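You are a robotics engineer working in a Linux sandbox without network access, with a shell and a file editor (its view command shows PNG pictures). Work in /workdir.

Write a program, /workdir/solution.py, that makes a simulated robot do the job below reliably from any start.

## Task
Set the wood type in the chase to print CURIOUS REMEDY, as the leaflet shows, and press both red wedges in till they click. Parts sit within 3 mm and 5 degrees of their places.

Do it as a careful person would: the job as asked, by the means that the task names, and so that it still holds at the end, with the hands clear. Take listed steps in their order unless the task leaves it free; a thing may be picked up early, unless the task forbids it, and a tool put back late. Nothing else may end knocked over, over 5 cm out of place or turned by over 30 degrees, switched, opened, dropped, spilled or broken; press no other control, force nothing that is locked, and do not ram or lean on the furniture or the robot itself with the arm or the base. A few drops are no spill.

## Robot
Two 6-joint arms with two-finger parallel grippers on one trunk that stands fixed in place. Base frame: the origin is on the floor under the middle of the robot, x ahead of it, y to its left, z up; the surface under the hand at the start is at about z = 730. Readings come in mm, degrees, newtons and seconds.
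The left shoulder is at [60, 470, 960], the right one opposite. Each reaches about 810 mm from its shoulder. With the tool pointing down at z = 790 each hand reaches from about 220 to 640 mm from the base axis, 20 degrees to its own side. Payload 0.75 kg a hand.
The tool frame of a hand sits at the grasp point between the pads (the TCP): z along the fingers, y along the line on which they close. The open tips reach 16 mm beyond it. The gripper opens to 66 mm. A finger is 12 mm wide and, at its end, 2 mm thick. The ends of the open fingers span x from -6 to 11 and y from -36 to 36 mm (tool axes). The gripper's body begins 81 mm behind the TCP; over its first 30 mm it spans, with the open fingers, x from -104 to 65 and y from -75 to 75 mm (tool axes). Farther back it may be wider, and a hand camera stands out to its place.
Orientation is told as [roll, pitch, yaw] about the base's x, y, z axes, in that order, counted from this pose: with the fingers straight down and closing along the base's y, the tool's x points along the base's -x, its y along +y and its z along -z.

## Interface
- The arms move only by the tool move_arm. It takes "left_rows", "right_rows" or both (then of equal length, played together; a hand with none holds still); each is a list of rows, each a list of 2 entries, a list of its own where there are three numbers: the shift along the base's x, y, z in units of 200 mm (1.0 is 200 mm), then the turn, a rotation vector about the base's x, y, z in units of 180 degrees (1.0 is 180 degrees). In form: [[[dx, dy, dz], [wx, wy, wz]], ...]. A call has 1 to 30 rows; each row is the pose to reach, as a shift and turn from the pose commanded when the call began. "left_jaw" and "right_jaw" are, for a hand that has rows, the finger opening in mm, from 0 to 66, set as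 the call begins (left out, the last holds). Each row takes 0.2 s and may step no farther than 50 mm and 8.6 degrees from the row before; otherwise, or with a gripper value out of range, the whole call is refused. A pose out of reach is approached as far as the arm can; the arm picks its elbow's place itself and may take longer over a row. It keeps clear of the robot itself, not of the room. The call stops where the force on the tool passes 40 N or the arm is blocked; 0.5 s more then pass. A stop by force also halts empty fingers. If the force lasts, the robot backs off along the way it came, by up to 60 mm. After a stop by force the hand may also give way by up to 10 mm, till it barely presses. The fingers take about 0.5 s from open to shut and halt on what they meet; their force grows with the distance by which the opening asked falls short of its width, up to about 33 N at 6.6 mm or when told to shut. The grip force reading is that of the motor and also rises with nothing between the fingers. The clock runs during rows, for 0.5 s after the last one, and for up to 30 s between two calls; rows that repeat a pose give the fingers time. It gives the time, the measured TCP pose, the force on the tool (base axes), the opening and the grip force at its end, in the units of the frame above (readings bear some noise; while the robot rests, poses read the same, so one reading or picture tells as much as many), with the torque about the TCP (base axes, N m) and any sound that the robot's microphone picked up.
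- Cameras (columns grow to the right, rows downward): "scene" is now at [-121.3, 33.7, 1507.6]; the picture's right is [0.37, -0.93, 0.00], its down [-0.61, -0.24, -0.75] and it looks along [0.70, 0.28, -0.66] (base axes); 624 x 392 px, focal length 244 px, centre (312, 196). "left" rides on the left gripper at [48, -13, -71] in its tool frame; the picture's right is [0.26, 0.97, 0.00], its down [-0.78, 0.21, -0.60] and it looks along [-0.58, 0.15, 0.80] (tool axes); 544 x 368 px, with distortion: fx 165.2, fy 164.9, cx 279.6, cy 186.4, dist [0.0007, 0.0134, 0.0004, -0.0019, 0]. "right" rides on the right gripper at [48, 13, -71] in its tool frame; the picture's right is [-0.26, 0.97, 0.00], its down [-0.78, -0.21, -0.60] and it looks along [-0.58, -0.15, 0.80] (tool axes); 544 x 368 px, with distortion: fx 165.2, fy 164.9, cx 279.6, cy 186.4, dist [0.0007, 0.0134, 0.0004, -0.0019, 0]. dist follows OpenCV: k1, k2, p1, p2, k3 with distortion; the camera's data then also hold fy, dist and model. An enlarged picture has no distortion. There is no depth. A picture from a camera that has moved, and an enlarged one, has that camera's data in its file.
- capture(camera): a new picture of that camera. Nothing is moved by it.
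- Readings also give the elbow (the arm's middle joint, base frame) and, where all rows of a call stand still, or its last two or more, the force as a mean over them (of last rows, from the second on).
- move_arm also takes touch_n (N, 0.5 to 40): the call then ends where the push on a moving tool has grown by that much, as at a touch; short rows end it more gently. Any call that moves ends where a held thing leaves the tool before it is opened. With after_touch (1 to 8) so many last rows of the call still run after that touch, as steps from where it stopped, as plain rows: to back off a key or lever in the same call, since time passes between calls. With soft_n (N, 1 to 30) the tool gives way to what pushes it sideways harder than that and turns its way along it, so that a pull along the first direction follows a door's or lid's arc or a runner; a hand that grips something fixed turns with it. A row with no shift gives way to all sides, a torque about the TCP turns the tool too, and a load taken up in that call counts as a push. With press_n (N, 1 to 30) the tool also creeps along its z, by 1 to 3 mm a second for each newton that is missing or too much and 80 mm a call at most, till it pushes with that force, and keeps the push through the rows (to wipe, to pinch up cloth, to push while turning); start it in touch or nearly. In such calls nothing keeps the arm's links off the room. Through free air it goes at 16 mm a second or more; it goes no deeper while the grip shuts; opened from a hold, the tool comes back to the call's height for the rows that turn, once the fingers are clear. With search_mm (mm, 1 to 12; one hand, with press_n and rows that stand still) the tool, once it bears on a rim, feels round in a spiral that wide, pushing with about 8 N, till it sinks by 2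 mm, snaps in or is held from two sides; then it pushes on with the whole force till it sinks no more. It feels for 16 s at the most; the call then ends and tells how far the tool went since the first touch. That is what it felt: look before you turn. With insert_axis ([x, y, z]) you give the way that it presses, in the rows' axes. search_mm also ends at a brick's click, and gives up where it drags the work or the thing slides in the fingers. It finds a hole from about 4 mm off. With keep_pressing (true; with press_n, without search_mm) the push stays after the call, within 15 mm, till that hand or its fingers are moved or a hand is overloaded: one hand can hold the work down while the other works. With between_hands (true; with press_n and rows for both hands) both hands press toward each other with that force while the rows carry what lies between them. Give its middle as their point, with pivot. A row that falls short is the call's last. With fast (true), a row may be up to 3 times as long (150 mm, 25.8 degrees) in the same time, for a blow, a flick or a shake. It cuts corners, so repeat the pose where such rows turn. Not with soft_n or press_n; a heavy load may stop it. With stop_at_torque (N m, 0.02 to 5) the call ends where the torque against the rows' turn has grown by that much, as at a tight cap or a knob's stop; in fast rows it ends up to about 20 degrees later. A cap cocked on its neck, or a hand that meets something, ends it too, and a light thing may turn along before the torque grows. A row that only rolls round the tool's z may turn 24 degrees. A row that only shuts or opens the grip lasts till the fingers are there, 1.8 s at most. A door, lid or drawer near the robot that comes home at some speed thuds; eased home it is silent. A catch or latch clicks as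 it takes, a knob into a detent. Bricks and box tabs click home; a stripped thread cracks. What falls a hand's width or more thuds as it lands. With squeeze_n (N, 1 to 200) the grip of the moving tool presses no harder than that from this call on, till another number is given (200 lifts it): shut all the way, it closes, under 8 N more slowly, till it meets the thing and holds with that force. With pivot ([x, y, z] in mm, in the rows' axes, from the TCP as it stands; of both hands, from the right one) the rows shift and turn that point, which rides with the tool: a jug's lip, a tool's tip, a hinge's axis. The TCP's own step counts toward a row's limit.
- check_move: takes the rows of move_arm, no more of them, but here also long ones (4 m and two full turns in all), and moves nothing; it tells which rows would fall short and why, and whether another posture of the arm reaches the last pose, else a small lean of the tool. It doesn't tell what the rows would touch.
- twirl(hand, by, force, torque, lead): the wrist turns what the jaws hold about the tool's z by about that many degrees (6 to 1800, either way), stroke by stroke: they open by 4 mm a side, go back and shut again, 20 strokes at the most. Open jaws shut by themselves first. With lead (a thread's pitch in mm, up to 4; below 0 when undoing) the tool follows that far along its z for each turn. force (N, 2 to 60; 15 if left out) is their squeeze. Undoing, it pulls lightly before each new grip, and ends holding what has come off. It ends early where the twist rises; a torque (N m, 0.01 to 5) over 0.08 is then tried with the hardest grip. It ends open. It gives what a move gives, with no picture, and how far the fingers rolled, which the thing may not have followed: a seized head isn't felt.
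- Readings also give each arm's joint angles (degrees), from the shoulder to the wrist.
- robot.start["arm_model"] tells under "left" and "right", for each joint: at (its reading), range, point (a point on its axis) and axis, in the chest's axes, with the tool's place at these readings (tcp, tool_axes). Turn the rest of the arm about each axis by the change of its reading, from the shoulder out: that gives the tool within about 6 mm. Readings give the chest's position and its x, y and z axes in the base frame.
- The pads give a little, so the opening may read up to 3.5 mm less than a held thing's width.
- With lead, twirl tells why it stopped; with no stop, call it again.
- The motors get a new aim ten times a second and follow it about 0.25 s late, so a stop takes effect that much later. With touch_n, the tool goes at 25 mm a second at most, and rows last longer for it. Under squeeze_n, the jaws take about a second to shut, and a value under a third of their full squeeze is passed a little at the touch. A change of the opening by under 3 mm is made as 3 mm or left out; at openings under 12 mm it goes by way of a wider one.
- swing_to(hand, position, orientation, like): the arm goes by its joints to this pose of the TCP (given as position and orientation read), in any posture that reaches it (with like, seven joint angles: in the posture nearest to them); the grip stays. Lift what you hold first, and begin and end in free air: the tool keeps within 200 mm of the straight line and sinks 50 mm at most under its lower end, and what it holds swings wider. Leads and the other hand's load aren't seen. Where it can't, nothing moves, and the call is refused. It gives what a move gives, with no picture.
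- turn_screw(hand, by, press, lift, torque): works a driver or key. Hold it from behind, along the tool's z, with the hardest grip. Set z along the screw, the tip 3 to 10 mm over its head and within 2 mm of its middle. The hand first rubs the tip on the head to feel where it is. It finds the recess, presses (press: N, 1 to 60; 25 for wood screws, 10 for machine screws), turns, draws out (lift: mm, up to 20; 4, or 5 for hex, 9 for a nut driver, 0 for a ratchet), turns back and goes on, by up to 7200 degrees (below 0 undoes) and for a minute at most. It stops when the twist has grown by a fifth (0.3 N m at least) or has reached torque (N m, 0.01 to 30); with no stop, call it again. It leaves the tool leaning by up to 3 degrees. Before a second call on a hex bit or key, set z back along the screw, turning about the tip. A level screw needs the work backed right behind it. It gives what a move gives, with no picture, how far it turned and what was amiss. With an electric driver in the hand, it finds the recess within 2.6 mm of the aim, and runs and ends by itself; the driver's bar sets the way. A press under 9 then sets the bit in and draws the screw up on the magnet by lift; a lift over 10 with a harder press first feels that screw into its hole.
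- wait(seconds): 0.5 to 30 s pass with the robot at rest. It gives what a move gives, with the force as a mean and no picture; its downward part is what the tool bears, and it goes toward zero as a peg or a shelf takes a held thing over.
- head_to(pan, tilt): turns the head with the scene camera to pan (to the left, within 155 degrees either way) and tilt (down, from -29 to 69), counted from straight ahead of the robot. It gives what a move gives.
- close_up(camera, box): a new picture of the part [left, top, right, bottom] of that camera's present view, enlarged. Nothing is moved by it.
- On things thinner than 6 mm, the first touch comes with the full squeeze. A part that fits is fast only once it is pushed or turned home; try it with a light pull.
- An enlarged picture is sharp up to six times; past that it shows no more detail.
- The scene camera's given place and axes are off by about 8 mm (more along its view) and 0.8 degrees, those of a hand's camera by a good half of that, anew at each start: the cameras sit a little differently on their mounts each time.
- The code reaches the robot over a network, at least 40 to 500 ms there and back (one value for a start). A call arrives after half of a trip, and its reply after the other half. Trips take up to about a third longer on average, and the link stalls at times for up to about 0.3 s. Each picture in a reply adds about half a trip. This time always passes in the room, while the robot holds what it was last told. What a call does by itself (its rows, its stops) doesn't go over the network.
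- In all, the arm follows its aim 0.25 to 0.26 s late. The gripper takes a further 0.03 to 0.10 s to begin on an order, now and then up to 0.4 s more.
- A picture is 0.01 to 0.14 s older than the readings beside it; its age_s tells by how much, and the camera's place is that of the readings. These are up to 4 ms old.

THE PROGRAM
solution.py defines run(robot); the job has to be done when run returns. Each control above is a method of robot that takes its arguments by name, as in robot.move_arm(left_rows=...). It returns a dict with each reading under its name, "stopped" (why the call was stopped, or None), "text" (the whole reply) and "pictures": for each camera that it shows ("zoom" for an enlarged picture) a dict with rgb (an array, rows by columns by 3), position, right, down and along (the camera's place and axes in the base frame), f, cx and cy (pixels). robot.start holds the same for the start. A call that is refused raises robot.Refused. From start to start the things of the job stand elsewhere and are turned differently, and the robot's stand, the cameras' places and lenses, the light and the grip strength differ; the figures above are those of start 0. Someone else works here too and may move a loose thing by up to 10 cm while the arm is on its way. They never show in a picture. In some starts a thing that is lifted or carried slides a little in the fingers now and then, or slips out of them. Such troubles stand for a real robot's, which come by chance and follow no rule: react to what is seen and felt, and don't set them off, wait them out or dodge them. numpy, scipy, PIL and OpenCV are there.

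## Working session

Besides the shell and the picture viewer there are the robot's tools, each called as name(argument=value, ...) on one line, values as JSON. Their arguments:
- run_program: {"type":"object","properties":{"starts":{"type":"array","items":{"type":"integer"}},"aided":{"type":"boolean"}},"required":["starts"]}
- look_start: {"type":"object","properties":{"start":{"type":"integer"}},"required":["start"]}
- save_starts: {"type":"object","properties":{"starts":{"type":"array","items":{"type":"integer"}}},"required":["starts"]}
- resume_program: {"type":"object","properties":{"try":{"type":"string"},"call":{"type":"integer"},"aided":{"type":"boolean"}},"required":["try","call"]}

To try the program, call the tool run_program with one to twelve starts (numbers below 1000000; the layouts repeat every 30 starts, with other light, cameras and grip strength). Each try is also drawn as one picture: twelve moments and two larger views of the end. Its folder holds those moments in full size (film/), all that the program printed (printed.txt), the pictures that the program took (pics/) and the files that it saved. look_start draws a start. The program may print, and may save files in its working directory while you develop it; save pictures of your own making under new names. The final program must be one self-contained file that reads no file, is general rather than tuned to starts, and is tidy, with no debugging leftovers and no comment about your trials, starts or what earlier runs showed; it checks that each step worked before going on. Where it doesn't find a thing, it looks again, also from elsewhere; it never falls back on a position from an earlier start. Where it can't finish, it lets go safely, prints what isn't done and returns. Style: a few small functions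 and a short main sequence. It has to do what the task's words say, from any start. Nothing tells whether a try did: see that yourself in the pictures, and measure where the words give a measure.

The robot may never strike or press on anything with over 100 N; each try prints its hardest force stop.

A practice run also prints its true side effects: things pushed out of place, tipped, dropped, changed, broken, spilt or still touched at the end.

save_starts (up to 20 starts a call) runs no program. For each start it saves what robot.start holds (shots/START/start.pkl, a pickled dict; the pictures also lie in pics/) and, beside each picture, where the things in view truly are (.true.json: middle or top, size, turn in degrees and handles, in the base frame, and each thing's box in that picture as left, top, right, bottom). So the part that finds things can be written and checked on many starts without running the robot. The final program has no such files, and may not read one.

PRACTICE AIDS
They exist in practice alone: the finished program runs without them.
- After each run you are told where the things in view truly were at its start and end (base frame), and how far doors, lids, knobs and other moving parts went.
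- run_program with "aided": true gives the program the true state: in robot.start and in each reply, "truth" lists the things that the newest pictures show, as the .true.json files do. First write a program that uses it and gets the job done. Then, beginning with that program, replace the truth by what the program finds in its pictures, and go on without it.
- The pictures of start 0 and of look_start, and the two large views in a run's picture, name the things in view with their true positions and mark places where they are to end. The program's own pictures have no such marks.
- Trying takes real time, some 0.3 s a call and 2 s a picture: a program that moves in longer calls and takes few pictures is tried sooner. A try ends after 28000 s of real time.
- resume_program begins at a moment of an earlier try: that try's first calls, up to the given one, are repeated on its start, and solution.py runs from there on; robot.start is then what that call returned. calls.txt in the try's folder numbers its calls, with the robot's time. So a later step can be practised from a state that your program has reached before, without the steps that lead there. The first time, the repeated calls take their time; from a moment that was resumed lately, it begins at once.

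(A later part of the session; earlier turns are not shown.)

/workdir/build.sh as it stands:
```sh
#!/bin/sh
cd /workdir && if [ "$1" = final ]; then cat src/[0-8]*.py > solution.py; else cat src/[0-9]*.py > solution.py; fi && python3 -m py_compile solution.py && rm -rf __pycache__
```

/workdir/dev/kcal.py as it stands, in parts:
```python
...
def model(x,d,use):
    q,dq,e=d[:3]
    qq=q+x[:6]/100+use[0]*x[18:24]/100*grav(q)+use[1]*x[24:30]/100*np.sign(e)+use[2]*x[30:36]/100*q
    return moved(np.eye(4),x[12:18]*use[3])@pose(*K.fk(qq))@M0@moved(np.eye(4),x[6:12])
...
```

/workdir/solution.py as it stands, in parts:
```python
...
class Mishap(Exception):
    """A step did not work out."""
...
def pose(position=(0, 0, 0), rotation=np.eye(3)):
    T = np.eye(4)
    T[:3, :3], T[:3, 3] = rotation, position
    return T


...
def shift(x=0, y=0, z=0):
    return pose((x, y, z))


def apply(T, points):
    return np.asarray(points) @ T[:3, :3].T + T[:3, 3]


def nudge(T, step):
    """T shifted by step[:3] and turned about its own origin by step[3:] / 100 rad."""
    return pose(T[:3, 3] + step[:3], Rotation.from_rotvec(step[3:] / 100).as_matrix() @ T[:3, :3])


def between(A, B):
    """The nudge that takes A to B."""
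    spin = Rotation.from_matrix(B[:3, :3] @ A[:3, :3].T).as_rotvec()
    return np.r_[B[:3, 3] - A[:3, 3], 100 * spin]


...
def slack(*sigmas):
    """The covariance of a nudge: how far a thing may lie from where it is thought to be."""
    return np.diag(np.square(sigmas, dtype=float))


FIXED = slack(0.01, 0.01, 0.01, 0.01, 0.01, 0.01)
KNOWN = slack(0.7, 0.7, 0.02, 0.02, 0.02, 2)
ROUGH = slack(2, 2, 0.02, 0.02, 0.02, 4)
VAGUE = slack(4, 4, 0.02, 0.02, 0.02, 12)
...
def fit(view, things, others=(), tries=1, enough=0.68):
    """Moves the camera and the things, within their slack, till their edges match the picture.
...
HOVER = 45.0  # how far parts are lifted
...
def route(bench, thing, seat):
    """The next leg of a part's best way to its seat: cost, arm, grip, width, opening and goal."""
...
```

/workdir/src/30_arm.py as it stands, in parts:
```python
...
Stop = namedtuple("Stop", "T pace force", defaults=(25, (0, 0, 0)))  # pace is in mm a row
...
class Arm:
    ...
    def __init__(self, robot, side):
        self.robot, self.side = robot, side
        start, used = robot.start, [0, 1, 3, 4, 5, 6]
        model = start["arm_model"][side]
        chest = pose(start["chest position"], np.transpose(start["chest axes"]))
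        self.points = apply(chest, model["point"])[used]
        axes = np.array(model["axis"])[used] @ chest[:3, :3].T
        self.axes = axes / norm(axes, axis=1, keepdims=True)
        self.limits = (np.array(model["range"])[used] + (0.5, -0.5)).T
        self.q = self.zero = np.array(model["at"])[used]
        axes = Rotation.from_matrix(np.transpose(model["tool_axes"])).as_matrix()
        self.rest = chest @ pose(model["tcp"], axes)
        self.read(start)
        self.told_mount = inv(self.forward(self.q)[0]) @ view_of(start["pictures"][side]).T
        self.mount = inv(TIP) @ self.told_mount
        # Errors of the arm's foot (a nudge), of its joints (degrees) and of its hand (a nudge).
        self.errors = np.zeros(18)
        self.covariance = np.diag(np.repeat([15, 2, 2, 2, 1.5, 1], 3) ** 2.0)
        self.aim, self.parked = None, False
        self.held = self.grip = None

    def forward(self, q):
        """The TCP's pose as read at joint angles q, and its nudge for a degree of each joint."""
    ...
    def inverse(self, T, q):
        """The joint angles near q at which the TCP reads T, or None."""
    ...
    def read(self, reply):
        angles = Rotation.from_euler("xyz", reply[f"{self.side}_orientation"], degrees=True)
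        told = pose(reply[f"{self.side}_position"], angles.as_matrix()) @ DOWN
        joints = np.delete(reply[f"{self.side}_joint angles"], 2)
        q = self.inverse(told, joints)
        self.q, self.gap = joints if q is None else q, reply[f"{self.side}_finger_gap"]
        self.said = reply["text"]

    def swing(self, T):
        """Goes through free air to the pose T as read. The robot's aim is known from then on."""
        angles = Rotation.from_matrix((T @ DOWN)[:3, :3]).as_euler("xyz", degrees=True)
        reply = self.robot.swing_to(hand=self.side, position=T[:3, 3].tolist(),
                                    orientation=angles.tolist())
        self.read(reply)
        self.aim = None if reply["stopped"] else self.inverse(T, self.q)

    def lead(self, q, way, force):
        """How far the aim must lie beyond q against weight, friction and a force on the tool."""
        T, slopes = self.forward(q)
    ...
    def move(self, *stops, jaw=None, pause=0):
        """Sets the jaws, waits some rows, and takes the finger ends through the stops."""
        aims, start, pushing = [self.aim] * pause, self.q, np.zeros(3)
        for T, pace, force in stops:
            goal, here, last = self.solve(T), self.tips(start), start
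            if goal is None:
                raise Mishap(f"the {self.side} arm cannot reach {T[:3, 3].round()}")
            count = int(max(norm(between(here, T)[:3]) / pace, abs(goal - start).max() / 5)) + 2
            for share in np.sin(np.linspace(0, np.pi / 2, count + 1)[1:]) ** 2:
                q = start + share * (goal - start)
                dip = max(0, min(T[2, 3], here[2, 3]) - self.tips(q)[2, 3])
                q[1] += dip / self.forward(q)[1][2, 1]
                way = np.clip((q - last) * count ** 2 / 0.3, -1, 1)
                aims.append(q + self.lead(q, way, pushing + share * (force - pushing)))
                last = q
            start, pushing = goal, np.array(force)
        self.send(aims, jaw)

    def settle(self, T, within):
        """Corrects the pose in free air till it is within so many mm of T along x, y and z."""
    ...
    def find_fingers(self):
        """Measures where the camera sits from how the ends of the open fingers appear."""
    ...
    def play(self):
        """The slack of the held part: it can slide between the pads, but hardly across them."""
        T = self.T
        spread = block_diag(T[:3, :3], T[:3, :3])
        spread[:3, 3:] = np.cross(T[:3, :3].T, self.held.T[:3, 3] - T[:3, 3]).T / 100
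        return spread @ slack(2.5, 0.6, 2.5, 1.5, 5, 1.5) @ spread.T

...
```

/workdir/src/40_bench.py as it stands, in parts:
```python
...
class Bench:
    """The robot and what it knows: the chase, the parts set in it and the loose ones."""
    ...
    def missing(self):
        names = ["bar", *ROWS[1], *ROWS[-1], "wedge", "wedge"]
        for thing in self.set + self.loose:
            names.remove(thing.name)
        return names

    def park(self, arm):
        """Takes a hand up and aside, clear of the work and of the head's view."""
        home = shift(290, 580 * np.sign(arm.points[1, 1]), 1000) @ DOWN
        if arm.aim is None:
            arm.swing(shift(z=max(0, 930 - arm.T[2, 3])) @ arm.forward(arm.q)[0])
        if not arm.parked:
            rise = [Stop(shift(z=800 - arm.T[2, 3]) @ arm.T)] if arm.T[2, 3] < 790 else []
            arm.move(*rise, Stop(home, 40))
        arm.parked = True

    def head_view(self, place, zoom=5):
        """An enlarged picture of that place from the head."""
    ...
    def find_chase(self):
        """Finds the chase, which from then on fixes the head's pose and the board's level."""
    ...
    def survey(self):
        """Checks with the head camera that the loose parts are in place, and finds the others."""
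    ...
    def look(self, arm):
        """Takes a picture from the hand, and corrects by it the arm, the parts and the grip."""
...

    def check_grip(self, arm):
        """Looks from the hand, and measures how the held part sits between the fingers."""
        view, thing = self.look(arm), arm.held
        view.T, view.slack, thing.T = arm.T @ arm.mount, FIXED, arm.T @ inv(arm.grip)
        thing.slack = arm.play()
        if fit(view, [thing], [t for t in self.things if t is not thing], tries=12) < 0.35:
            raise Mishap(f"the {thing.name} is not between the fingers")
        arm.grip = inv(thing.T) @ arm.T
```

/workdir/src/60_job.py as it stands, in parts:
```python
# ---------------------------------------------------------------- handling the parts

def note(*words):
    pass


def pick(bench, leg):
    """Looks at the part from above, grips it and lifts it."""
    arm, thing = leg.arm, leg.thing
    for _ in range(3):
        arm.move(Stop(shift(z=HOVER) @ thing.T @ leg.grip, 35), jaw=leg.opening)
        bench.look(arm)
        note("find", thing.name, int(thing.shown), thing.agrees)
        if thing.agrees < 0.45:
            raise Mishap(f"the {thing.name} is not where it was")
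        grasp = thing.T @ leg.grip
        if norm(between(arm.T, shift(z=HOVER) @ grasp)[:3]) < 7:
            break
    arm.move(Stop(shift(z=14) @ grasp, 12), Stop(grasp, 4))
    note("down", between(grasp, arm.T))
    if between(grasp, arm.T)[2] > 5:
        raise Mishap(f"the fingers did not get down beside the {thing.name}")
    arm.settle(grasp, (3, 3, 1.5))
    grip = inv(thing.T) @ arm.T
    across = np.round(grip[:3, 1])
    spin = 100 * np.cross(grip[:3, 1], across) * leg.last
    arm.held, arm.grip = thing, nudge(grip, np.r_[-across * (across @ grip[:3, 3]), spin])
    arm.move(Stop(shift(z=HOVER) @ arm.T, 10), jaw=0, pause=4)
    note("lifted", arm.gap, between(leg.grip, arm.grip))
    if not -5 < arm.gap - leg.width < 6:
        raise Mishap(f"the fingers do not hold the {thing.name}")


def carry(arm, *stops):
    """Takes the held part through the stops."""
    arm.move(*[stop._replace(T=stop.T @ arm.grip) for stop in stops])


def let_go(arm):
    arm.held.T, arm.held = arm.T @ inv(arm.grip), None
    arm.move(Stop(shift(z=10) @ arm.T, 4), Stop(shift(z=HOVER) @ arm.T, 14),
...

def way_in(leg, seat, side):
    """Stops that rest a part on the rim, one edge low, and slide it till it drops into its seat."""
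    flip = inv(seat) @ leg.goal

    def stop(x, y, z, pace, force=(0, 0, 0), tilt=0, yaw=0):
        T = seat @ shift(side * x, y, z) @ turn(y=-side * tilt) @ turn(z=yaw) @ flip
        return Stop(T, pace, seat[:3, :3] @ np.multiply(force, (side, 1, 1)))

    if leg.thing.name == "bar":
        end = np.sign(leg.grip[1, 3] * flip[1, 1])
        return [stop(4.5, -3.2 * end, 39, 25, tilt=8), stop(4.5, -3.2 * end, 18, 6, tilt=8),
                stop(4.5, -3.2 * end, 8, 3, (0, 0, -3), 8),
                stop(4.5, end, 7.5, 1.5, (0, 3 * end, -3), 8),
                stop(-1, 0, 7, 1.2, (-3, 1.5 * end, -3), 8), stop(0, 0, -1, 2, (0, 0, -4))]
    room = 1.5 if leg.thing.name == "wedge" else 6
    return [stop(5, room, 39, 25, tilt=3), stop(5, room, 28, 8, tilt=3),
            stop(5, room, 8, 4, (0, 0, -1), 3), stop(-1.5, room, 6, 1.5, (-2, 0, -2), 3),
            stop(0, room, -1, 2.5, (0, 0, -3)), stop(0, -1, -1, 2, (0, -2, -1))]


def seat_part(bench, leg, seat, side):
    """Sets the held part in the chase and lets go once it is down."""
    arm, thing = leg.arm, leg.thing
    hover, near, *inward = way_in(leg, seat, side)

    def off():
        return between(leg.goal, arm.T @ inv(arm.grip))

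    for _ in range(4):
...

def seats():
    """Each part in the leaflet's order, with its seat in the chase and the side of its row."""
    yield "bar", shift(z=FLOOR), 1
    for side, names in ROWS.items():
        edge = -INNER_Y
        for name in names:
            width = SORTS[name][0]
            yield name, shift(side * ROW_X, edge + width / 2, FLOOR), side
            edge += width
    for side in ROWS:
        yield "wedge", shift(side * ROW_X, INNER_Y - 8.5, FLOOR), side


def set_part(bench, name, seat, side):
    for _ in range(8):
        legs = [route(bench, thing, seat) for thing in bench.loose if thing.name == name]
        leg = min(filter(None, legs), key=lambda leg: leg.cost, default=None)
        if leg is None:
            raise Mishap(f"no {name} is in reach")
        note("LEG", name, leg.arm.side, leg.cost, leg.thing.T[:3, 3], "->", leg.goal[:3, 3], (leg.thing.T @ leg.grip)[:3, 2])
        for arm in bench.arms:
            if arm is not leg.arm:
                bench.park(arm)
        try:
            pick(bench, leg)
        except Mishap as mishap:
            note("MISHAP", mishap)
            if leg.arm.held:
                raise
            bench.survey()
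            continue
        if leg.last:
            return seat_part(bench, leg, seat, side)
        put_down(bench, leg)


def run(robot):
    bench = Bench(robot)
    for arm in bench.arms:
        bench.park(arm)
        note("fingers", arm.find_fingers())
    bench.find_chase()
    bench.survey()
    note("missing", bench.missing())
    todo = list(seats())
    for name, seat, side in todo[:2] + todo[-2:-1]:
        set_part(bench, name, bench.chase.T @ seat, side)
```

View /tmp/m.png

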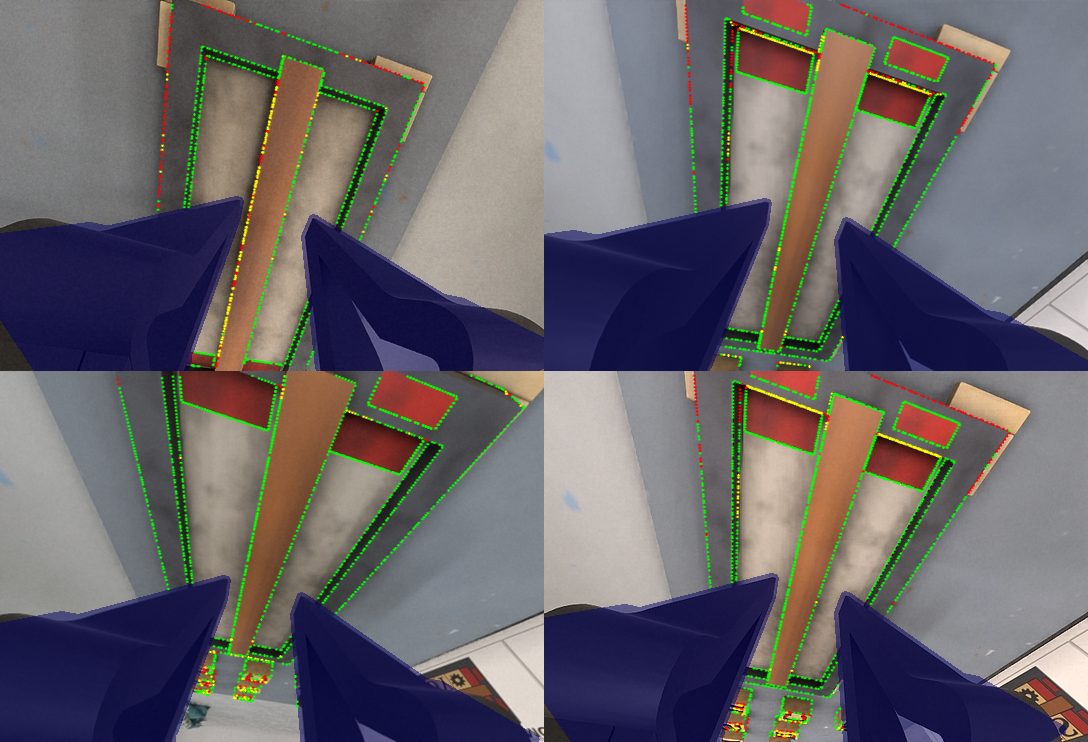

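```bash
cd /workdir && python3 - <<'E'
import re
p='src/30_arm.py'; s=open(p).read()
s=s.replace('''        self.said = reply["text"]
''','''        self.clicked |= "snap" in reply["text"] or "click" in reply["text"]
''')
s=s.replace('''        self.rest = chest @ pose(model["tcp"], axes)
        self.read(start)
''','''        self.rest = chest @ pose(model["tcp"], axes)
        self.aim = self.held = self.grip = None
        self.parked = self.clicked = False
        self.read(start)
''')
s=s.replace('''        self.aim, self.parked = None, False
        self.held = self.grip = None
''','')
s=s.replace('''    def swing(self, T):
        """Goes through free air to the pose T as read. The robot's aim is known from then on."""
        angles''','''    def anchor(self):
        """Rises and swings to a pose of its own choice, so that the robot's aim is known."""
        rows = [[[0, 0, z / 200], [0, 0, 0]] for z in (5, 12, 22, 34, 45)]
        self.read(self.robot.move_arm(**{f"{self.side}_rows": rows}))
        T = shift(z=10) @ self.forward(self.q)[0]
        angles''')
s=s.replace('''        self.read(reply)
        self.aim = None if reply["stopped"] else self.inverse(T, self.q)
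''','''        self.read(reply)
        if reply["stopped"]:
            raise Mishap(f"the {self.side} arm is not free: {reply['stopped']}")
        self.aim = self.inverse(T, self.q)
''')
s=s.replace('''        aims, start, pushing = [self.aim] * pause, self.q, np.zeros(3)
''','''        if self.aim is None:
            self.anchor()
        aims, start, pushing = [self.aim] * pause, self.q, np.zeros(3)
''')
open(p,'w').write(s)

p='src/40_bench.py'; s=open(p).read()
s=s.replace('''        if arm.aim is None:
            arm.swing(shift(z=max(0, 930 - arm.T[2, 3])) @ arm.forward(arm.q)[0])
        if not arm.parked:
            rise = [Stop(shift(z=800 - arm.T[2, 3]) @ arm.T)] if arm.T[2, 3] < 790 else []
            arm.move(*rise, Stop(home, 40))
''','''        if not arm.parked:
            rise = [Stop(shift(z=800 - arm.T[2, 3]) @ arm.T)] if arm.T[2, 3] < 790 else []
            arm.move(*rise, Stop(home, 40))
''')
s=s[:s.index('    def check_grip')]+'''    def measure(self, arm, thing, expected, slack):
        """Looks from the hand and fits one part, at about the pose that expected() gives."""
        view = self.look(arm)
        view.T, view.slack, thing.T, thing.slack = arm.T @ arm.mount, FIXED, expected(), slack
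        if fit(view, [thing], [t for t in self.things if t is not thing], tries=12) < 0.33:
            raise Mishap(f"the {thing.name} is not where it should be")


'''
open(p,'w').write(s)

p='src/60_job.py'; s=open(p).read()
way=s[s.index('def way_in'):s.index('def seat_part')]
seats=s[s.index('def seats'):s.index('def set_part')]
s='''# ---------------------------------------------------------------- handling the parts

def note(*words):
    pass


def approach(bench, leg):
    """Takes the open hand over the part and looks. Tells whether it is right above it."""
    arm, thing = leg.arm, leg.thing
    for other in bench.arms:
        if other is not arm:
            bench.park(other)
    arm.move(Stop(shift(z=HOVER) @ thing.T @ leg.grip, 35), jaw=leg.opening)
    bench.look(arm)
    note("find", thing.name, int(thing.shown), thing.agrees)
    if thing.agrees < 0.45:
        raise Mishap(f"the {thing.name} is not where it was")
    return norm(between(arm.T, shift(z=HOVER) @ thing.T @ leg.grip)[:3]) < 7


def pick(leg):
    """Grips the part and lifts it."""
    arm, thing = leg.arm, leg.thing
    grasp = thing.T @ leg.grip
    arm.move(Stop(shift(z=14) @ grasp, 12), Stop(grasp, 4))
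    note("down", between(grasp, arm.T))
    if between(grasp, arm.T)[2] > 5:
        raise Mishap(f"the fingers did not get down beside the {thing.name}")
    arm.settle(grasp, (3, 3, 1.5))
    grip = inv(thing.T) @ arm.T
    across = np.round(grip[:3, 1])
    spin = 100 * np.cross(grip[:3, 1], across) * leg.last
    arm.held, arm.grip = thing, nudge(grip, np.r_[-across * (across @ grip[:3, 3]), spin])
    arm.move(Stop(shift(z=HOVER) @ arm.T, 10), jaw=0, pause=4)
    note("lifted", arm.gap, between(leg.grip, arm.grip))
    if not -5 < arm.gap - leg.width < 6:
        raise Mishap(f"the fingers do not hold the {thing.name}")


def carry(arm, *stops):
    """Takes the held part through the stops."""
    arm.move(*[stop._replace(T=stop.T @ arm.grip) for stop in stops])


def check_grip(bench, arm):
    """Measures how the held part sits between the fingers."""
    bench.measure(arm, arm.held, lambda: arm.T @ inv(arm.grip), arm.play())
    note("grip", between(arm.grip, inv(arm.held.T) @ arm.T), arm.held.agrees)
    arm.grip = inv(arm.held.T) @ arm.T


def let_go(arm):
    arm.held.T, arm.held = arm.T @ inv(arm.grip), None
    arm.move(Stop(shift(z=10) @ arm.T, 4), Stop(shift(z=HOVER) @ arm.T, 14),
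             jaw=arm.gap + 13, pause=3)


def lower(arm, goal):
    """Lowers the held part till it stands at the goal, and lets go."""
    thing = arm.held
    carry(arm, Stop(shift(z=10) @ goal, 12), Stop(shift(z=-1) @ goal, 3, (0, 0, -1.5)))
    note("put", between(goal, arm.T @ inv(arm.grip)))
    let_go(arm)
    thing.T, thing.slack = pose((*thing.T[:2, 3], goal[2, 3]), goal[:3, :3]), VAGUE


def put_down(bench, leg):
    """Puts the held part on the board, for the other hand or for another grip."""
    carry(leg.arm, Stop(shift(z=HOVER) @ leg.goal))
    check_grip(bench, leg.arm)
    lower(leg.arm, leg.goal)
    bench.look(leg.arm)
    note("stands", between(leg.goal, leg.thing.T), leg.thing.agrees)
    leg.thing.slack = ROUGH


'''+way+'''def press_wedge(leg):
    """Presses the held wedge down, harder and harder, till it clicks."""
    for force in (10, 16, 23, 30):
        if not leg.arm.clicked:
            carry(leg.arm, Stop(leg.goal, 3, (0, 0, -force)))
            note("press", force, between(leg.goal, leg.arm.T @ inv(leg.arm.grip)), leg.arm.clicked)
    return leg.arm.clicked


def insert(bench, leg, seat, side):
    """Sets the held part in the chase, lets go once it is down, and looks whether it sits."""
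    arm, thing = leg.arm, leg.thing
    hover, near, *inward = way_in(leg, seat, side)
    for _ in range(4):
        carry(arm, hover)
        check_grip(bench, arm)
        arm.clicked = False
        carry(arm, near)
        if thing.name in ("bar", "wedge"):
            arm.settle(near.T @ arm.grip, (2, 1, 3))
        note("near", between(leg.goal, arm.T @ inv(arm.grip)))
        carry(arm, *inward[:-1])
        note("sunk", between(leg.goal, arm.T @ inv(arm.grip)))
        carry(arm, inward[-1])
        note("home", between(leg.goal, arm.T @ inv(arm.grip)))
        above = between(leg.goal, arm.T @ inv(arm.grip))[2]
        if (above < 6 and press_wedge(leg)) if thing.name == "wedge" else above < 3:
            break
        arm.move(Stop(shift(z=25) @ arm.T, 6))
    else:
        raise Mishap(f"the {thing.name} does not go down into the chase")
    let_go(arm)
    thing.T, thing.slack = leg.goal, KNOWN
    bench.measure(arm, thing, lambda: leg.goal, slack(1.5, 2, 2, 3, 3, 3))
    off = abs(apply(inv(leg.goal) @ thing.T, thing.shape.corners) - thing.shape.corners).max(0)
    note("left", between(leg.goal, thing.T), thing.agrees, off)
    if (off > (3, 5, 3.5)).any():
        raise Mishap(f"the {thing.name} does not sit in its place")
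    thing.T, thing.slack = leg.goal, KNOWN
    bench.loose.remove(thing)
    bench.set.append(thing)


def free_hands(bench, origin):
    """Puts a part that is still held back where it came from, and opens fingers that are shut."""
    for arm in bench.arms:
        if arm.held and arm.gap > 8:
            carry(arm, Stop(shift(z=HOVER) @ origin))
            lower(arm, origin)
        arm.held = None
        bench.park(arm)


'''+seats+'''def set_part(bench, name, seat, side):
    """Brings a part of that name to its seat, and starts afresh after each mishap."""
    trouble = "it could not be gripped"
    for _ in range(14):
        legs = [route(bench, thing, seat) for thing in bench.loose if thing.name == name]
        leg = min(filter(None, legs), key=lambda leg: leg.cost, default=None)
        origin = None
        try:
            if leg is None:
                raise Mishap(f"no {name} was found within reach")
            note("LEG", name, leg.arm.side, leg.cost, leg.thing.T[:3, 3], "->", leg.goal[:3, 3], (leg.thing.T @ leg.grip)[:3, 2])
            if approach(bench, leg):
                origin = leg.thing.T
                pick(leg)
                if leg.last:
                    return insert(bench, leg, seat, side)
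                put_down(bench, leg)
        except Mishap as mishap:
            note("MISHAP", mishap)
            free_hands(bench, origin)
            bench.survey()
            note("missing", bench.missing())
            if leg is None and str(trouble) == str(mishap):
                break
            trouble = mishap
    raise Mishap(f"the {name} is not set: {trouble}")


def run(robot):
    bench = Bench(robot)
    try:
        for arm in bench.arms:
            bench.park(arm)
            note("fingers", arm.find_fingers())
        bench.find_chase()
        bench.survey()
        note("missing", bench.missing())
        for name, seat, side in seats():
            set_part(bench, name, bench.chase.T @ seat, side)
        print("Both rows are set and both wedges have clicked.")
    except (Mishap, robot.Refused) as mishap:
        note("END", mishap)
        print(f"Not finished, because {mishap}. Not in the chase:",
              *[thing.name for thing in bench.loose], *bench.missing())
    for arm in bench.arms:
        bench.park(arm)
    bench.survey()
    bench.head_view(bench.chase.middle)
'''
open(p,'w').write(s)
E
./build.sh; grep -n "said\|swing" solution.py; cat runs/020_start3/calls.txt | head -8
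```

```text
552:        """Rises and swings to a pose of its own choice, so that the robot's aim is known."""
557:        reply = self.robot.swing_to(hand=self.side, position=T[:3, 3].tolist(),
1 0.9 s swing_to
2 5.3 s move_arm
3 5.6 s close_up
4 6.7 s swing_to
5 10.9 s move_arm
6 11.1 s close_up
7 12.7 s head_to
8 12.9 s capture
```

```bash
cd /workdir && python3 - <<'E'
p='src/60_job.py'; s=open(p).read()
s=s.replace('''    arm.move(*[stop._replace(T=stop.T @ arm.grip) for stop in stops])
''','''    arm.move(*[stop._replace(T=stop.T @ arm.grip) for stop in stops])
    if arm.gap < 8:
        raise Mishap(f"the {arm.held.name} has slipped out of the fingers")
''')
open(p,'w').write(s)
E
./build.sh; df -h /workdir | tail -1; du -sh runs
```

```text
/dev/vda        252G  2.0G   80G   3% /
513M	runs
```

run_program(starts=[7,8,9,10,11,12,13,14], aided=true)

```text
start 7: the program ran to its end; ended at 295 s after 167 calls; force stops 0; side effects: none; picture: runs/021_start7/film.png
truly, at the start (base frame, mm): spacing bar middle [625.0, 195.0, 747.0], turned -89.0 degrees; star type block middle [606.0, 365.0, 753.0], turned 85.0 degrees; letter c block middle [528.0, 15.0, 753.0], turned -88.0 degrees; letter u block middle [450.0, 15.0, 753.0], turned -92.0 degrees; letter r block middle [528.0, -51.0, 753.0], turned -83.0 degrees; letter i block middle [606.0, 431.0, 753.0], turned -94.0 degrees; letter o block middle [528.0, 497.0, 753.0], turned -97.0 degrees; letter u block middle [450.0, 365.0, 753.0], turned -92.0 degrees; letter s block middle [450.0, -51.0, 753.0], turned 97.0 degrees; letter r block middle [528.0, 431.0, 753.0], turned -84.0 degrees; letter e block middle [450.0, 431.0, 753.0], turned 85.0 degrees; letter m block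 middle [606.0, 15.0, 753.0], turned -91.0 degrees; letter e block middle [528.0, -117.0, 753.0], turned -83.0 degrees; letter d block middle [450.0, 497.0, 753.0], turned 96.0 degrees; letter y block middle [450.0, -117.0, 753.0], turned -88.0 degrees; cog type block middle [528.0, 365.0, 753.0], turned -88.0 degrees
truly, at the end (base frame, mm): spacing bar middle [625.0, 195.0, 747.0], turned -89.0 degrees; star type block middle [606.0, 365.0, 753.0], turned 85.0 degrees; letter c block middle [528.0, 15.0, 753.0], turned -88.0 degrees; letter u block middle [450.0, 15.0, 753.0], turned -92.0 degrees; letter r block middle [528.0, -51.0, 753.0], turned -83.0 degrees; letter i block middle [606.0, 431.0, 753.0], turned -94.0 degrees; letter o block middle [528.0, 497.0, 753.0], turned -97.0 degrees; letter u block middle [450.0, 365.0, 753.0], turned -92.0 degrees; letter s block middle [450.0, -51.0, 753.0], turned 97.0 degrees; letter r block middle [528.0, 431.0, 753.0], turned -84.0 degrees; letter e block middle [450.0, 431.0, 753.0], turned 85.0 degrees; letter m block middle [606.0, 15.0, 753.0], turned -91.0 degrees; letter e block middle [528.0, -117.0, 753.0], turned -83.0 degrees; letter d block middle [450.0, 497.0, 753.0], turned 96.0 degrees; letter y block middle [450.0, -117.0, 753.0], turned -88.0 degrees; cog type block middle [528.0, 365.0, 753.0], turned -88.0 degrees
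Not finished, because the bar is not set: the fingers did not get down beside the bar. Not in the chase: S D Y E bar E U R U C O I R cog wedge M star wedge

start 8: the program ran to its end; ended at 236 s after 143 calls; force stops 0; side effects: none; picture: runs/021_start8/film.png
truly, at the start (base frame, mm): spacing bar middle [625.0, 195.0, 747.0], turned -89.0 degrees; star type block middle [606.0, 365.0, 753.0], turned 85.0 degrees; letter c block middle [528.0, 15.0, 753.0], turned -88.0 degrees; letter u block middle [450.0, 15.0, 753.0], turned -92.0 degrees; letter r block middle [528.0, -51.0, 753.0], turned -83.0 degrees; letter i block middle [606.0, 431.0, 753.0], turned -94.0 degrees; letter o block middle [528.0, 497.0, 753.0], turned -97.0 degrees; letter u block middle [450.0, 365.0, 753.0], turned -92.0 degrees; letter s block middle [450.0, -51.0, 753.0], turned 97.0 degrees; letter r block middle [528.0, 431.0, 753.0], turned -84.0 degrees; letter e block middle [450.0, 431.0, 753.0], turned 85.0 degrees; letter m block middle [606.0, 15.0, 753.0], turned -91.0 degrees; letter e block middle [528.0, -117.0, 753.0], turned -83.0 degrees; letter d block middle [450.0, 497.0, 753.0], turned 96.0 degrees; letter y block middle [450.0, -117.0, 753.0], turned -88.0 degrees; cog type block middle [528.0, 365.0, 753.0], turned -88.0 degrees
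truly, at the end (base frame, mm): spacing bar middle [631.0, 193.0, 747.0], turned -89.0 degrees; star type block middle [606.0, 365.0, 753.0], turned 85.0 degrees; letter c block middle [528.0, 15.0, 753.0], turned -88.0 degrees; letter u block middle [450.0, 15.0, 753.0], turned -92.0 degrees; letter r block middle [528.0, -51.0, 753.0], turned -83.0 degrees; letter i block middle [606.0, 431.0, 753.0], turned -94.0 degrees; letter o block middle [528.0, 497.0, 753.0], turned -97.0 degrees; letter u block middle [450.0, 365.0, 753.0], turned -92.0 degrees; letter s block middle [450.0, -51.0, 753.0], turned 97.0 degrees; letter r block middle [528.0, 431.0, 753.0], turned -84.0 degrees; letter e block middle [450.0, 431.0, 753.0], turned 85.0 degrees; letter m block middle [606.0, 15.0, 753.0], turned -91.0 degrees; letter e block middle [528.0, -117.0, 753.0], turned -83.0 degrees; letter d block middle [450.0, 497.0, 753.0], turned 96.0 degrees; letter y block middle [450.0, -117.0, 753.0], turned -88.0 degrees; cog type block middle [528.0, 365.0, 753.0], turned -88.0 degrees
Not finished, because the bar is not set: the bar is not where it was. Not in the chase: bar cog M wedge C R star O S E D wedge R Y U E U I

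start 9: the program ran to its end; ended at 699 s after 300 calls; force stops 0; side effects: none; picture: runs/021_start9/film.png
truly, at the start (base frame, mm): spacing bar middle [625.0, 195.0, 747.0], turned -89.0 degrees; star type block middle [606.0, 365.0, 753.0], turned 85.0 degrees; letter c block middle [528.0, 15.0, 753.0], turned -88.0 degrees; letter u block middle [450.0, 15.0, 753.0], turned -92.0 degrees; letter r block middle [528.0, -51.0, 753.0], turned -83.0 degrees; letter i block middle [606.0, 431.0, 753.0], turned -94.0 degrees; letter o block middle [528.0, 497.0, 753.0], turned -97.0 degrees; letter u block middle [450.0, 365.0, 753.0], turned -92.0 degrees; letter s block middle [450.0, -51.0, 753.0], turned 97.0 degrees; letter r block middle [528.0, 431.0, 753.0], turned -84.0 degrees; letter e block middle [450.0, 431.0, 753.0], turned 85.0 degrees; letter m block middle [606.0, 15.0, 753.0], turned -91.0 degrees; letter e block middle [528.0, -117.0, 753.0], turned -83.0 degrees; letter d block middle [450.0, 497.0, 753.0], turned 96.0 degrees; letter y block middle [450.0, -117.0, 753.0], turned -88.0 degrees; cog type block middle [528.0, 365.0, 753.0], turned -88.0 degrees
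truly, at the end (base frame, mm): spacing bar middle [495.0, 189.0, 753.0], turned -90.0 degrees; star type block middle [524.0, 96.0, 759.0], turned 90.0 degrees; letter c block middle [524.0, 119.0, 759.0], turned -90.0 degrees; letter u block middle [524.0, 237.0, 759.0], turned -90.0 degrees; letter r block middle [467.0, 99.0, 759.0], turned -90.0 degrees; letter i block middle [524.0, 191.0, 759.0], turned -90.0 degrees; letter o block middle [524.0, 211.0, 759.0], turned -90.0 degrees; letter u block middle [524.0, 145.0, 759.0], turned -90.0 degrees; letter s block middle [524.0, 267.0, 759.0], turned -90.0 degrees; letter r block middle [524.0, 171.0, 759.0], turned -90.0 degrees; letter e block middle [467.0, 124.0, 759.0], turned -90.0 degrees; letter m block middle [611.0, 4.0, 753.0], turned -90.0 degrees; letter e block middle [528.0, -117.0, 753.0], turned -83.0 degrees; letter d block middle [450.0, 497.0, 753.0], turned 96.0 degrees; letter y block middle [450.0, -117.0, 753.0], turned -88.0 degrees; cog type block middle [528.0, 365.0, 753.0], turned -88.0 degrees
Not finished, because the M is not set: no M was found within reach. Not in the chase: cog M E wedge D Y wedge

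start 10: the program ran to its end; ended at 914 s after 388 calls; force stops 0; side effects: none; picture: runs/021_start10/film.png
truly, at the start (base frame, mm): spacing bar middle [625.0, 195.0, 747.0], turned -89.0 degrees; star type block middle [606.0, 365.0, 753.0], turned 85.0 degrees; letter c block middle [528.0, 15.0, 753.0], turned -88.0 degrees; letter u block middle [450.0, 15.0, 753.0], turned -92.0 degrees; letter r block middle [528.0, -51.0, 753.0], turned -83.0 degrees; letter i block middle [606.0, 431.0, 753.0], turned -94.0 degrees; letter o block middle [528.0, 497.0, 753.0], turned -97.0 degrees; letter u block middle [450.0, 365.0, 753.0], turned -92.0 degrees; letter s block middle [450.0, -51.0, 753.0], turned 97.0 degrees; letter r block middle [528.0, 431.0, 753.0], turned -84.0 degrees; letter e block middle [450.0, 431.0, 753.0], turned 85.0 degrees; letter m block middle [606.0, 15.0, 753.0], turned -91.0 degrees; letter e block middle [528.0, -117.0, 753.0], turned -83.0 degrees; letter d block middle [450.0, 497.0, 753.0], turned 96.0 degrees; letter y block middle [450.0, -117.0, 753.0], turned -88.0 degrees; cog type block middle [528.0, 365.0, 753.0], turned -88.0 degrees
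truly, at the end (base frame, mm): spacing bar middle [496.0, 189.0, 753.0], turned -90.0 degrees; star type block middle [524.0, 96.0, 759.0], turned 90.0 degrees; letter c block middle [524.0, 119.0, 759.0], turned -90.0 degrees; letter u block middle [524.0, 237.0, 759.0], turned -90.0 degrees; letter r block middle [468.0, 99.0, 759.0], turned -90.0 degrees; letter i block middle [524.0, 191.0, 759.0], turned -90.0 degrees; letter o block middle [524.0, 211.0, 759.0], turned -90.0 degrees; letter u block middle [524.0, 145.0, 759.0], turned -90.0 degrees; letter s block middle [524.0, 263.0, 759.0], turned -90.0 degrees; letter r block middle [524.0, 171.0, 759.0], turned -90.0 degrees; letter e block middle [468.0, 124.0, 759.0], turned -90.0 degrees; letter m block middle [613.0, -4.0, 753.0], turned -93.0 degrees; letter e block middle [528.0, -117.0, 753.0], turned -83.0 degrees; letter d block middle [450.0, 497.0, 753.0], turned 96.0 degrees; letter y block middle [450.0, -117.0, 753.0], turned -88.0 degrees; cog type block middle [528.0, 365.0, 753.0], turned -88.0 degrees
Not finished, because the M is not set: no M was found within reach. Not in the chase: cog E wedge M D Y wedge

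start 11: the program ran to its end; ended at 633 s after 274 calls; force stops 0; side effects: none; picture: runs/021_start11/film.png
truly, at the start (base frame, mm): spacing bar middle [625.0, 195.0, 747.0], turned -89.0 degrees; star type block middle [606.0, 365.0, 753.0], turned 85.0 degrees; letter c block middle [528.0, 15.0, 753.0], turned -88.0 degrees; letter u block middle [450.0, 15.0, 753.0], turned -92.0 degrees; letter r block middle [528.0, -51.0, 753.0], turned -83.0 degrees; letter i block middle [606.0, 431.0, 753.0], turned -94.0 degrees; letter o block middle [528.0, 497.0, 753.0], turned -97.0 degrees; letter u block middle [450.0, 365.0, 753.0], turned -92.0 degrees; letter s block middle [450.0, -51.0, 753.0], turned 97.0 degrees; letter r block middle [528.0, 431.0, 753.0], turned -84.0 degrees; letter e block middle [450.0, 431.0, 753.0], turned 85.0 degrees; letter m block middle [606.0, 15.0, 753.0], turned -91.0 degrees; letter e block middle [528.0, -117.0, 753.0], turned -83.0 degrees; letter d block middle [450.0, 497.0, 753.0], turned 96.0 degrees; letter y block middle [450.0, -117.0, 753.0], turned -88.0 degrees; cog type block middle [528.0, 365.0, 753.0], turned -88.0 degrees
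truly, at the end (base frame, mm): spacing bar middle [496.0, 189.0, 753.0], turned -90.0 degrees; star type block middle [524.0, 96.0, 759.0], turned 90.0 degrees; letter c block middle [524.0, 119.0, 759.0], turned -90.0 degrees; letter u block middle [524.0, 237.0, 759.0], turned -90.0 degrees; letter r block middle [468.0, 99.0, 759.0], turned -90.0 degrees; letter i block middle [524.0, 191.0, 759.0], turned -90.0 degrees; letter o block middle [524.0, 211.0, 759.0], turned -90.0 degrees; letter u block middle [524.0, 145.0, 759.0], turned -90.0 degrees; letter s block middle [524.0, 263.0, 759.0], turned -90.0 degrees; letter r block middle [524.0, 171.0, 759.0], turned -90.0 degrees; letter e block middle [468.0, 124.0, 759.0], turned -90.0 degrees; letter m block middle [610.0, 1.0, 753.0], turned -90.0 degrees; letter e block middle [528.0, -117.0, 753.0], turned -83.0 degrees; letter d block middle [450.0, 497.0, 753.0], turned 96.0 degrees; letter y block middle [450.0, -117.0, 753.0], turned -88.0 degrees; cog type block middle [528.0, 365.0, 753.0], turned -88.0 degrees
Not finished, because the M is not set: no M was found within reach. Not in the chase: E wedge Y cog D M wedge

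start 12: the program ran to its end; ended at 67 s after 42 calls; force stops 0; side effects: none; picture: runs/021_start12/film.png
truly, at the start (base frame, mm): spacing bar middle [625.0, 195.0, 747.0], turned -89.0 degrees; star type block middle [606.0, 365.0, 753.0], turned 85.0 degrees; letter c block middle [528.0, 15.0, 753.0], turned -88.0 degrees; letter u block middle [450.0, 15.0, 753.0], turned -92.0 degrees; letter r block middle [528.0, -51.0, 753.0], turned -83.0 degrees; letter i block middle [606.0, 431.0, 753.0], turned -94.0 degrees; letter o block middle [528.0, 497.0, 753.0], turned -97.0 degrees; letter u block middle [450.0, 365.0, 753.0], turned -92.0 degrees; letter s block middle [450.0, -51.0, 753.0], turned 97.0 degrees; letter r block middle [528.0, 431.0, 753.0], turned -84.0 degrees; letter e block middle [450.0, 431.0, 753.0], turned 85.0 degrees; letter m block middle [606.0, 15.0, 753.0], turned -91.0 degrees; letter e block middle [528.0, -117.0, 753.0], turned -83.0 degrees; letter d block middle [450.0, 497.0, 753.0], turned 96.0 degrees; letter y block middle [450.0, -117.0, 753.0], turned -88.0 degrees; cog type block middle [528.0, 365.0, 753.0], turned -88.0 degrees
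truly, at the end (base frame, mm): spacing bar middle [678.0, 159.0, 747.0], turned -87.0 degrees; star type block middle [606.0, 365.0, 753.0], turned 85.0 degrees; letter c block middle [528.0, 15.0, 753.0], turned -88.0 degrees; letter u block middle [450.0, 15.0, 753.0], turned -92.0 degrees; letter r block middle [528.0, -51.0, 753.0], turned -83.0 degrees; letter i block middle [606.0, 431.0, 753.0], turned -94.0 degrees; letter o block middle [528.0, 497.0, 753.0], turned -97.0 degrees; letter u block middle [450.0, 365.0, 753.0], turned -92.0 degrees; letter s block middle [450.0, -51.0, 753.0], turned 97.0 degrees; letter r block middle [528.0, 431.0, 753.0], turned -84.0 degrees; letter e block middle [450.0, 431.0, 753.0], turned 85.0 degrees; letter m block middle [606.0, 15.0, 753.0], turned -91.0 degrees; letter e block middle [528.0, -117.0, 753.0], turned -83.0 degrees; letter d block middle [450.0, 497.0, 753.0], turned 96.0 degrees; letter y block middle [450.0, -117.0, 753.0], turned -88.0 degrees; cog type block middle [528.0, 365.0, 753.0], turned -88.0 degrees
Not finished, because the bar is not set: no bar was found within reach. Not in the chase: E U U Y D S E R R C cog wedge O I M star bar wedge

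start 13: the program ran to its end; ended at 992 s after 440 calls; force stops 0; side effects: none; picture: runs/021_start13/film.png
truly, at the start (base frame, mm): spacing bar middle [625.0, 195.0, 747.0], turned -89.0 degrees; star type block middle [606.0, 365.0, 753.0], turned 85.0 degrees; letter c block middle [528.0, 15.0, 753.0], turned -88.0 degrees; letter u block middle [450.0, 15.0, 753.0], turned -92.0 degrees; letter r block middle [528.0, -51.0, 753.0], turned -83.0 degrees; letter i block middle [606.0, 431.0, 753.0], turned -94.0 degrees; letter o block middle [528.0, 497.0, 753.0], turned -97.0 degrees; letter u block middle [450.0, 365.0, 753.0], turned -92.0 degrees; letter s block middle [450.0, -51.0, 753.0], turned 97.0 degrees; letter r block middle [528.0, 431.0, 753.0], turned -84.0 degrees; letter e block middle [450.0, 431.0, 753.0], turned 85.0 degrees; letter m block middle [606.0, 15.0, 753.0], turned -91.0 degrees; letter e block middle [528.0, -117.0, 753.0], turned -83.0 degrees; letter d block middle [450.0, 497.0, 753.0], turned 96.0 degrees; letter y block middle [450.0, -117.0, 753.0], turned -88.0 degrees; cog type block middle [528.0, 365.0, 753.0], turned -88.0 degrees
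truly, at the end (base frame, mm): spacing bar middle [496.0, 189.0, 753.0], turned -90.0 degrees; star type block middle [524.0, 96.0, 759.0], turned 90.0 degrees; letter c block middle [524.0, 119.0, 759.0], turned -90.0 degrees; letter u block middle [524.0, 237.0, 759.0], turned -90.0 degrees; letter r block middle [467.0, 99.0, 759.0], turned -90.0 degrees; letter i block middle [524.0, 191.0, 759.0], turned -90.0 degrees; letter o block middle [524.0, 211.0, 759.0], turned -90.0 degrees; letter u block middle [524.0, 145.0, 759.0], turned -90.0 degrees; letter s block middle [524.0, 266.0, 759.0], turned -90.0 degrees; letter r block middle [524.0, 171.0, 759.0], turned -90.0 degrees; letter e block middle [467.0, 124.0, 759.0], turned -90.0 degrees; letter m block middle [620.0, 3.0, 753.0], turned -89.0 degrees; letter e block middle [528.0, -117.0, 753.0], turned -83.0 degrees; letter d block middle [450.0, 497.0, 753.0], turned 96.0 degrees; letter y block middle [450.0, -117.0, 753.0], turned -88.0 degrees; cog type block middle [528.0, 365.0, 753.0], turned -88.0 degrees
Not finished, because the M is not set: the M is not where it should be. Not in the chase: cog E D wedge M Y wedge

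start 14: the program ran to its end; ended at 1084 s after 409 calls; force stops 0; side effects: none; picture: runs/021_start14/film.png
truly, at the start (base frame, mm): spacing bar middle [625.0, 195.0, 747.0], turned -89.0 degrees; star type block middle [606.0, 365.0, 753.0], turned 85.0 degrees; letter c block middle [528.0, 15.0, 753.0], turned -88.0 degrees; letter u block middle [450.0, 15.0, 753.0], turned -92.0 degrees; letter r block middle [528.0, -51.0, 753.0], turned -83.0 degrees; letter i block middle [606.0, 431.0, 753.0], turned -94.0 degrees; letter o block middle [528.0, 497.0, 753.0], turned -97.0 degrees; letter u block middle [450.0, 365.0, 753.0], turned -92.0 degrees; letter s block middle [450.0, -51.0, 753.0], turned 97.0 degrees; letter r block middle [528.0, 431.0, 753.0], turned -84.0 degrees; letter e block middle [450.0, 431.0, 753.0], turned 85.0 degrees; letter m block middle [606.0, 15.0, 753.0], turned -91.0 degrees; letter e block middle [528.0, -117.0, 753.0], turned -83.0 degrees; letter d block middle [450.0, 497.0, 753.0], turned 96.0 degrees; letter y block middle [450.0, -117.0, 753.0], turned -88.0 degrees; cog type block middle [528.0, 365.0, 753.0], turned -88.0 degrees
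truly, at the end (base frame, mm): spacing bar middle [496.0, 189.0, 753.0], turned -90.0 degrees; star type block middle [524.0, 96.0, 759.0], turned 90.0 degrees; letter c block middle [528.0, 15.0, 753.0], turned -88.0 degrees; letter u block middle [524.0, 237.0, 759.0], turned -90.0 degrees; letter r block middle [467.0, 99.0, 759.0], turned -90.0 degrees; letter i block middle [524.0, 191.0, 759.0], turned -90.0 degrees; letter o block middle [524.0, 211.0, 759.0], turned -90.0 degrees; letter u block middle [524.0, 145.0, 759.0], turned -90.0 degrees; letter s block middle [524.0, 266.0, 759.0], turned -89.0 degrees; letter r block middle [524.0, 171.0, 759.0], turned -90.0 degrees; letter e block middle [467.0, 124.0, 759.0], turned -90.0 degrees; letter m block middle [601.0, 7.0, 753.0], turned -86.0 degrees; letter e block middle [528.0, -117.0, 753.0], turned -83.0 degrees; letter d block middle [524.0, 119.0, 759.0], turned 90.0 degrees; letter y block middle [450.0, -117.0, 753.0], turned -88.0 degrees; cog type block middle [528.0, 365.0, 753.0], turned -88.0 degrees
Not finished, because the M is not set: the right hand's picture does not fit. Not in the chase: E cog D wedge M Y wedge
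```

```bash
cd /workdir; for s in 7 8 12; do echo == $s; head -24 runs/021_start$s/notes.txt | cut -c1-150; done
```

```text
== 7
   4 fingers 0.59
   8 fingers 0.93
  16 missing ['wedge']
  16 LEG bar left 3.15 [634.  203.2 742.5] -> [504.2 198.  748.4] [ 0.  -0.4 -0.9]
  19 find bar 150 0.97
  19 LEG bar left 2.85 [633.5 203.4 742.5] -> [504.2 198.  748.4] [ 0.  -0.4 -0.9]
  21 find bar 227 0.98
  22 down [ 2.1 -1.3  6.7 -0.5 -1.1 -0.2]
  22 MISHAP the fingers did not get down beside the bar
  29 missing ['wedge']
  29 LEG bar left 2.84 [633.6 203.4 742.5] -> [504.2 198.  748.4] [ 0.  -0.4 -0.9]
  32 find bar 227 0.85
  33 down [ 3.9 -0.3  6.7 -0.1 -1.1 -0.1]
  33 MISHAP the fingers did not get down beside the bar
  40 missing ['wedge']
  40 LEG bar left 2.81 [633.5 203.4 742.5] -> [504.2 198.  748.4] [ 0.  -0.4 -0.9]
  43 find bar 225 0.95
  44 down [ 1.1 -0.9  6.6 -0.7 -0.8 -0.4]
  44 MISHAP the fingers did not get down beside the bar
  51 missing ['wedge']
  51 LEG bar left 2.85 [633.6 203.4 742.5] -> [504.2 198.  748.4] [ 0.  -0.4 -0.9]
  54 find bar 226 0.97
  55 down [ 2.6 -0.2  6.6 -0.1 -0.4 -0.2]
  55 MISHAP the fingers did not get down beside the bar
== 8
   4 fingers 0.59
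   8 fingers 0.93
  16 missing []
  16 LEG bar left 3.91 [638.2 208.2 739.3] -> [508.2 201.5 745.2] [ 0.  -0.4 -0.9]
  19 find bar 224 0.77
  19 LEG bar left 4.74 [637.9 207.9 739.3] -> [600.  225.  739.3] [ 0.1 -0.2 -1. ]
  21 find bar 160 0.54
  22 down [ 5.7  0.1 16.  -0.8 -2.1  0.3]
  22 MISHAP the fingers did not get down beside the bar
  29 missing []
  29 LEG bar left 5.00 [637.8 208.1 739.3] -> [600.  225.  739.3] [ 0.1 -0.2 -1. ]
  31 find bar 137 0.03
  31 MISHAP the bar is not where it was
  38 missing []
  38 LEG bar left 5.04 [637.8 208.1 739.3] -> [600.  225.  739.3] [ 0.1 -0.2 -1. ]
  40 find bar 140 0.03
  40 MISHAP the bar is not where it was
  47 missing []
  47 LEG bar left 5.04 [637.8 208.1 739.3] -> [600.  225.  739.3] [ 0.1 -0.2 -1. ]
  49 find bar 149 0.02
  49 MISHAP the bar is not where it was
  56 missing []
  56 LEG bar left 5.05 [637.8 208.1 739.3] -> [600.  225.  739.3] [ 0.1 -0.2 -1. ]
  58 find bar 139 0.02
== 12
   4 fingers 0.97
   8 fingers 0.89
  16 missing ['wedge']
  16 LEG bar left 2.68 [629.8 194.7 741.8] -> [499.8 189.6 747.7] [ 0.  -0.4 -0.9]
  19 MISHAP the left hand's picture does not fit
  26 missing ['bar', 'wedge']
  26 MISHAP no bar was found within reach
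  31 missing ['bar', 'wedge']
  31 MISHAP no bar was found within reach
  36 missing ['bar', 'wedge']
  36 END the bar is not set: no bar was found within reach
cpu 33
```

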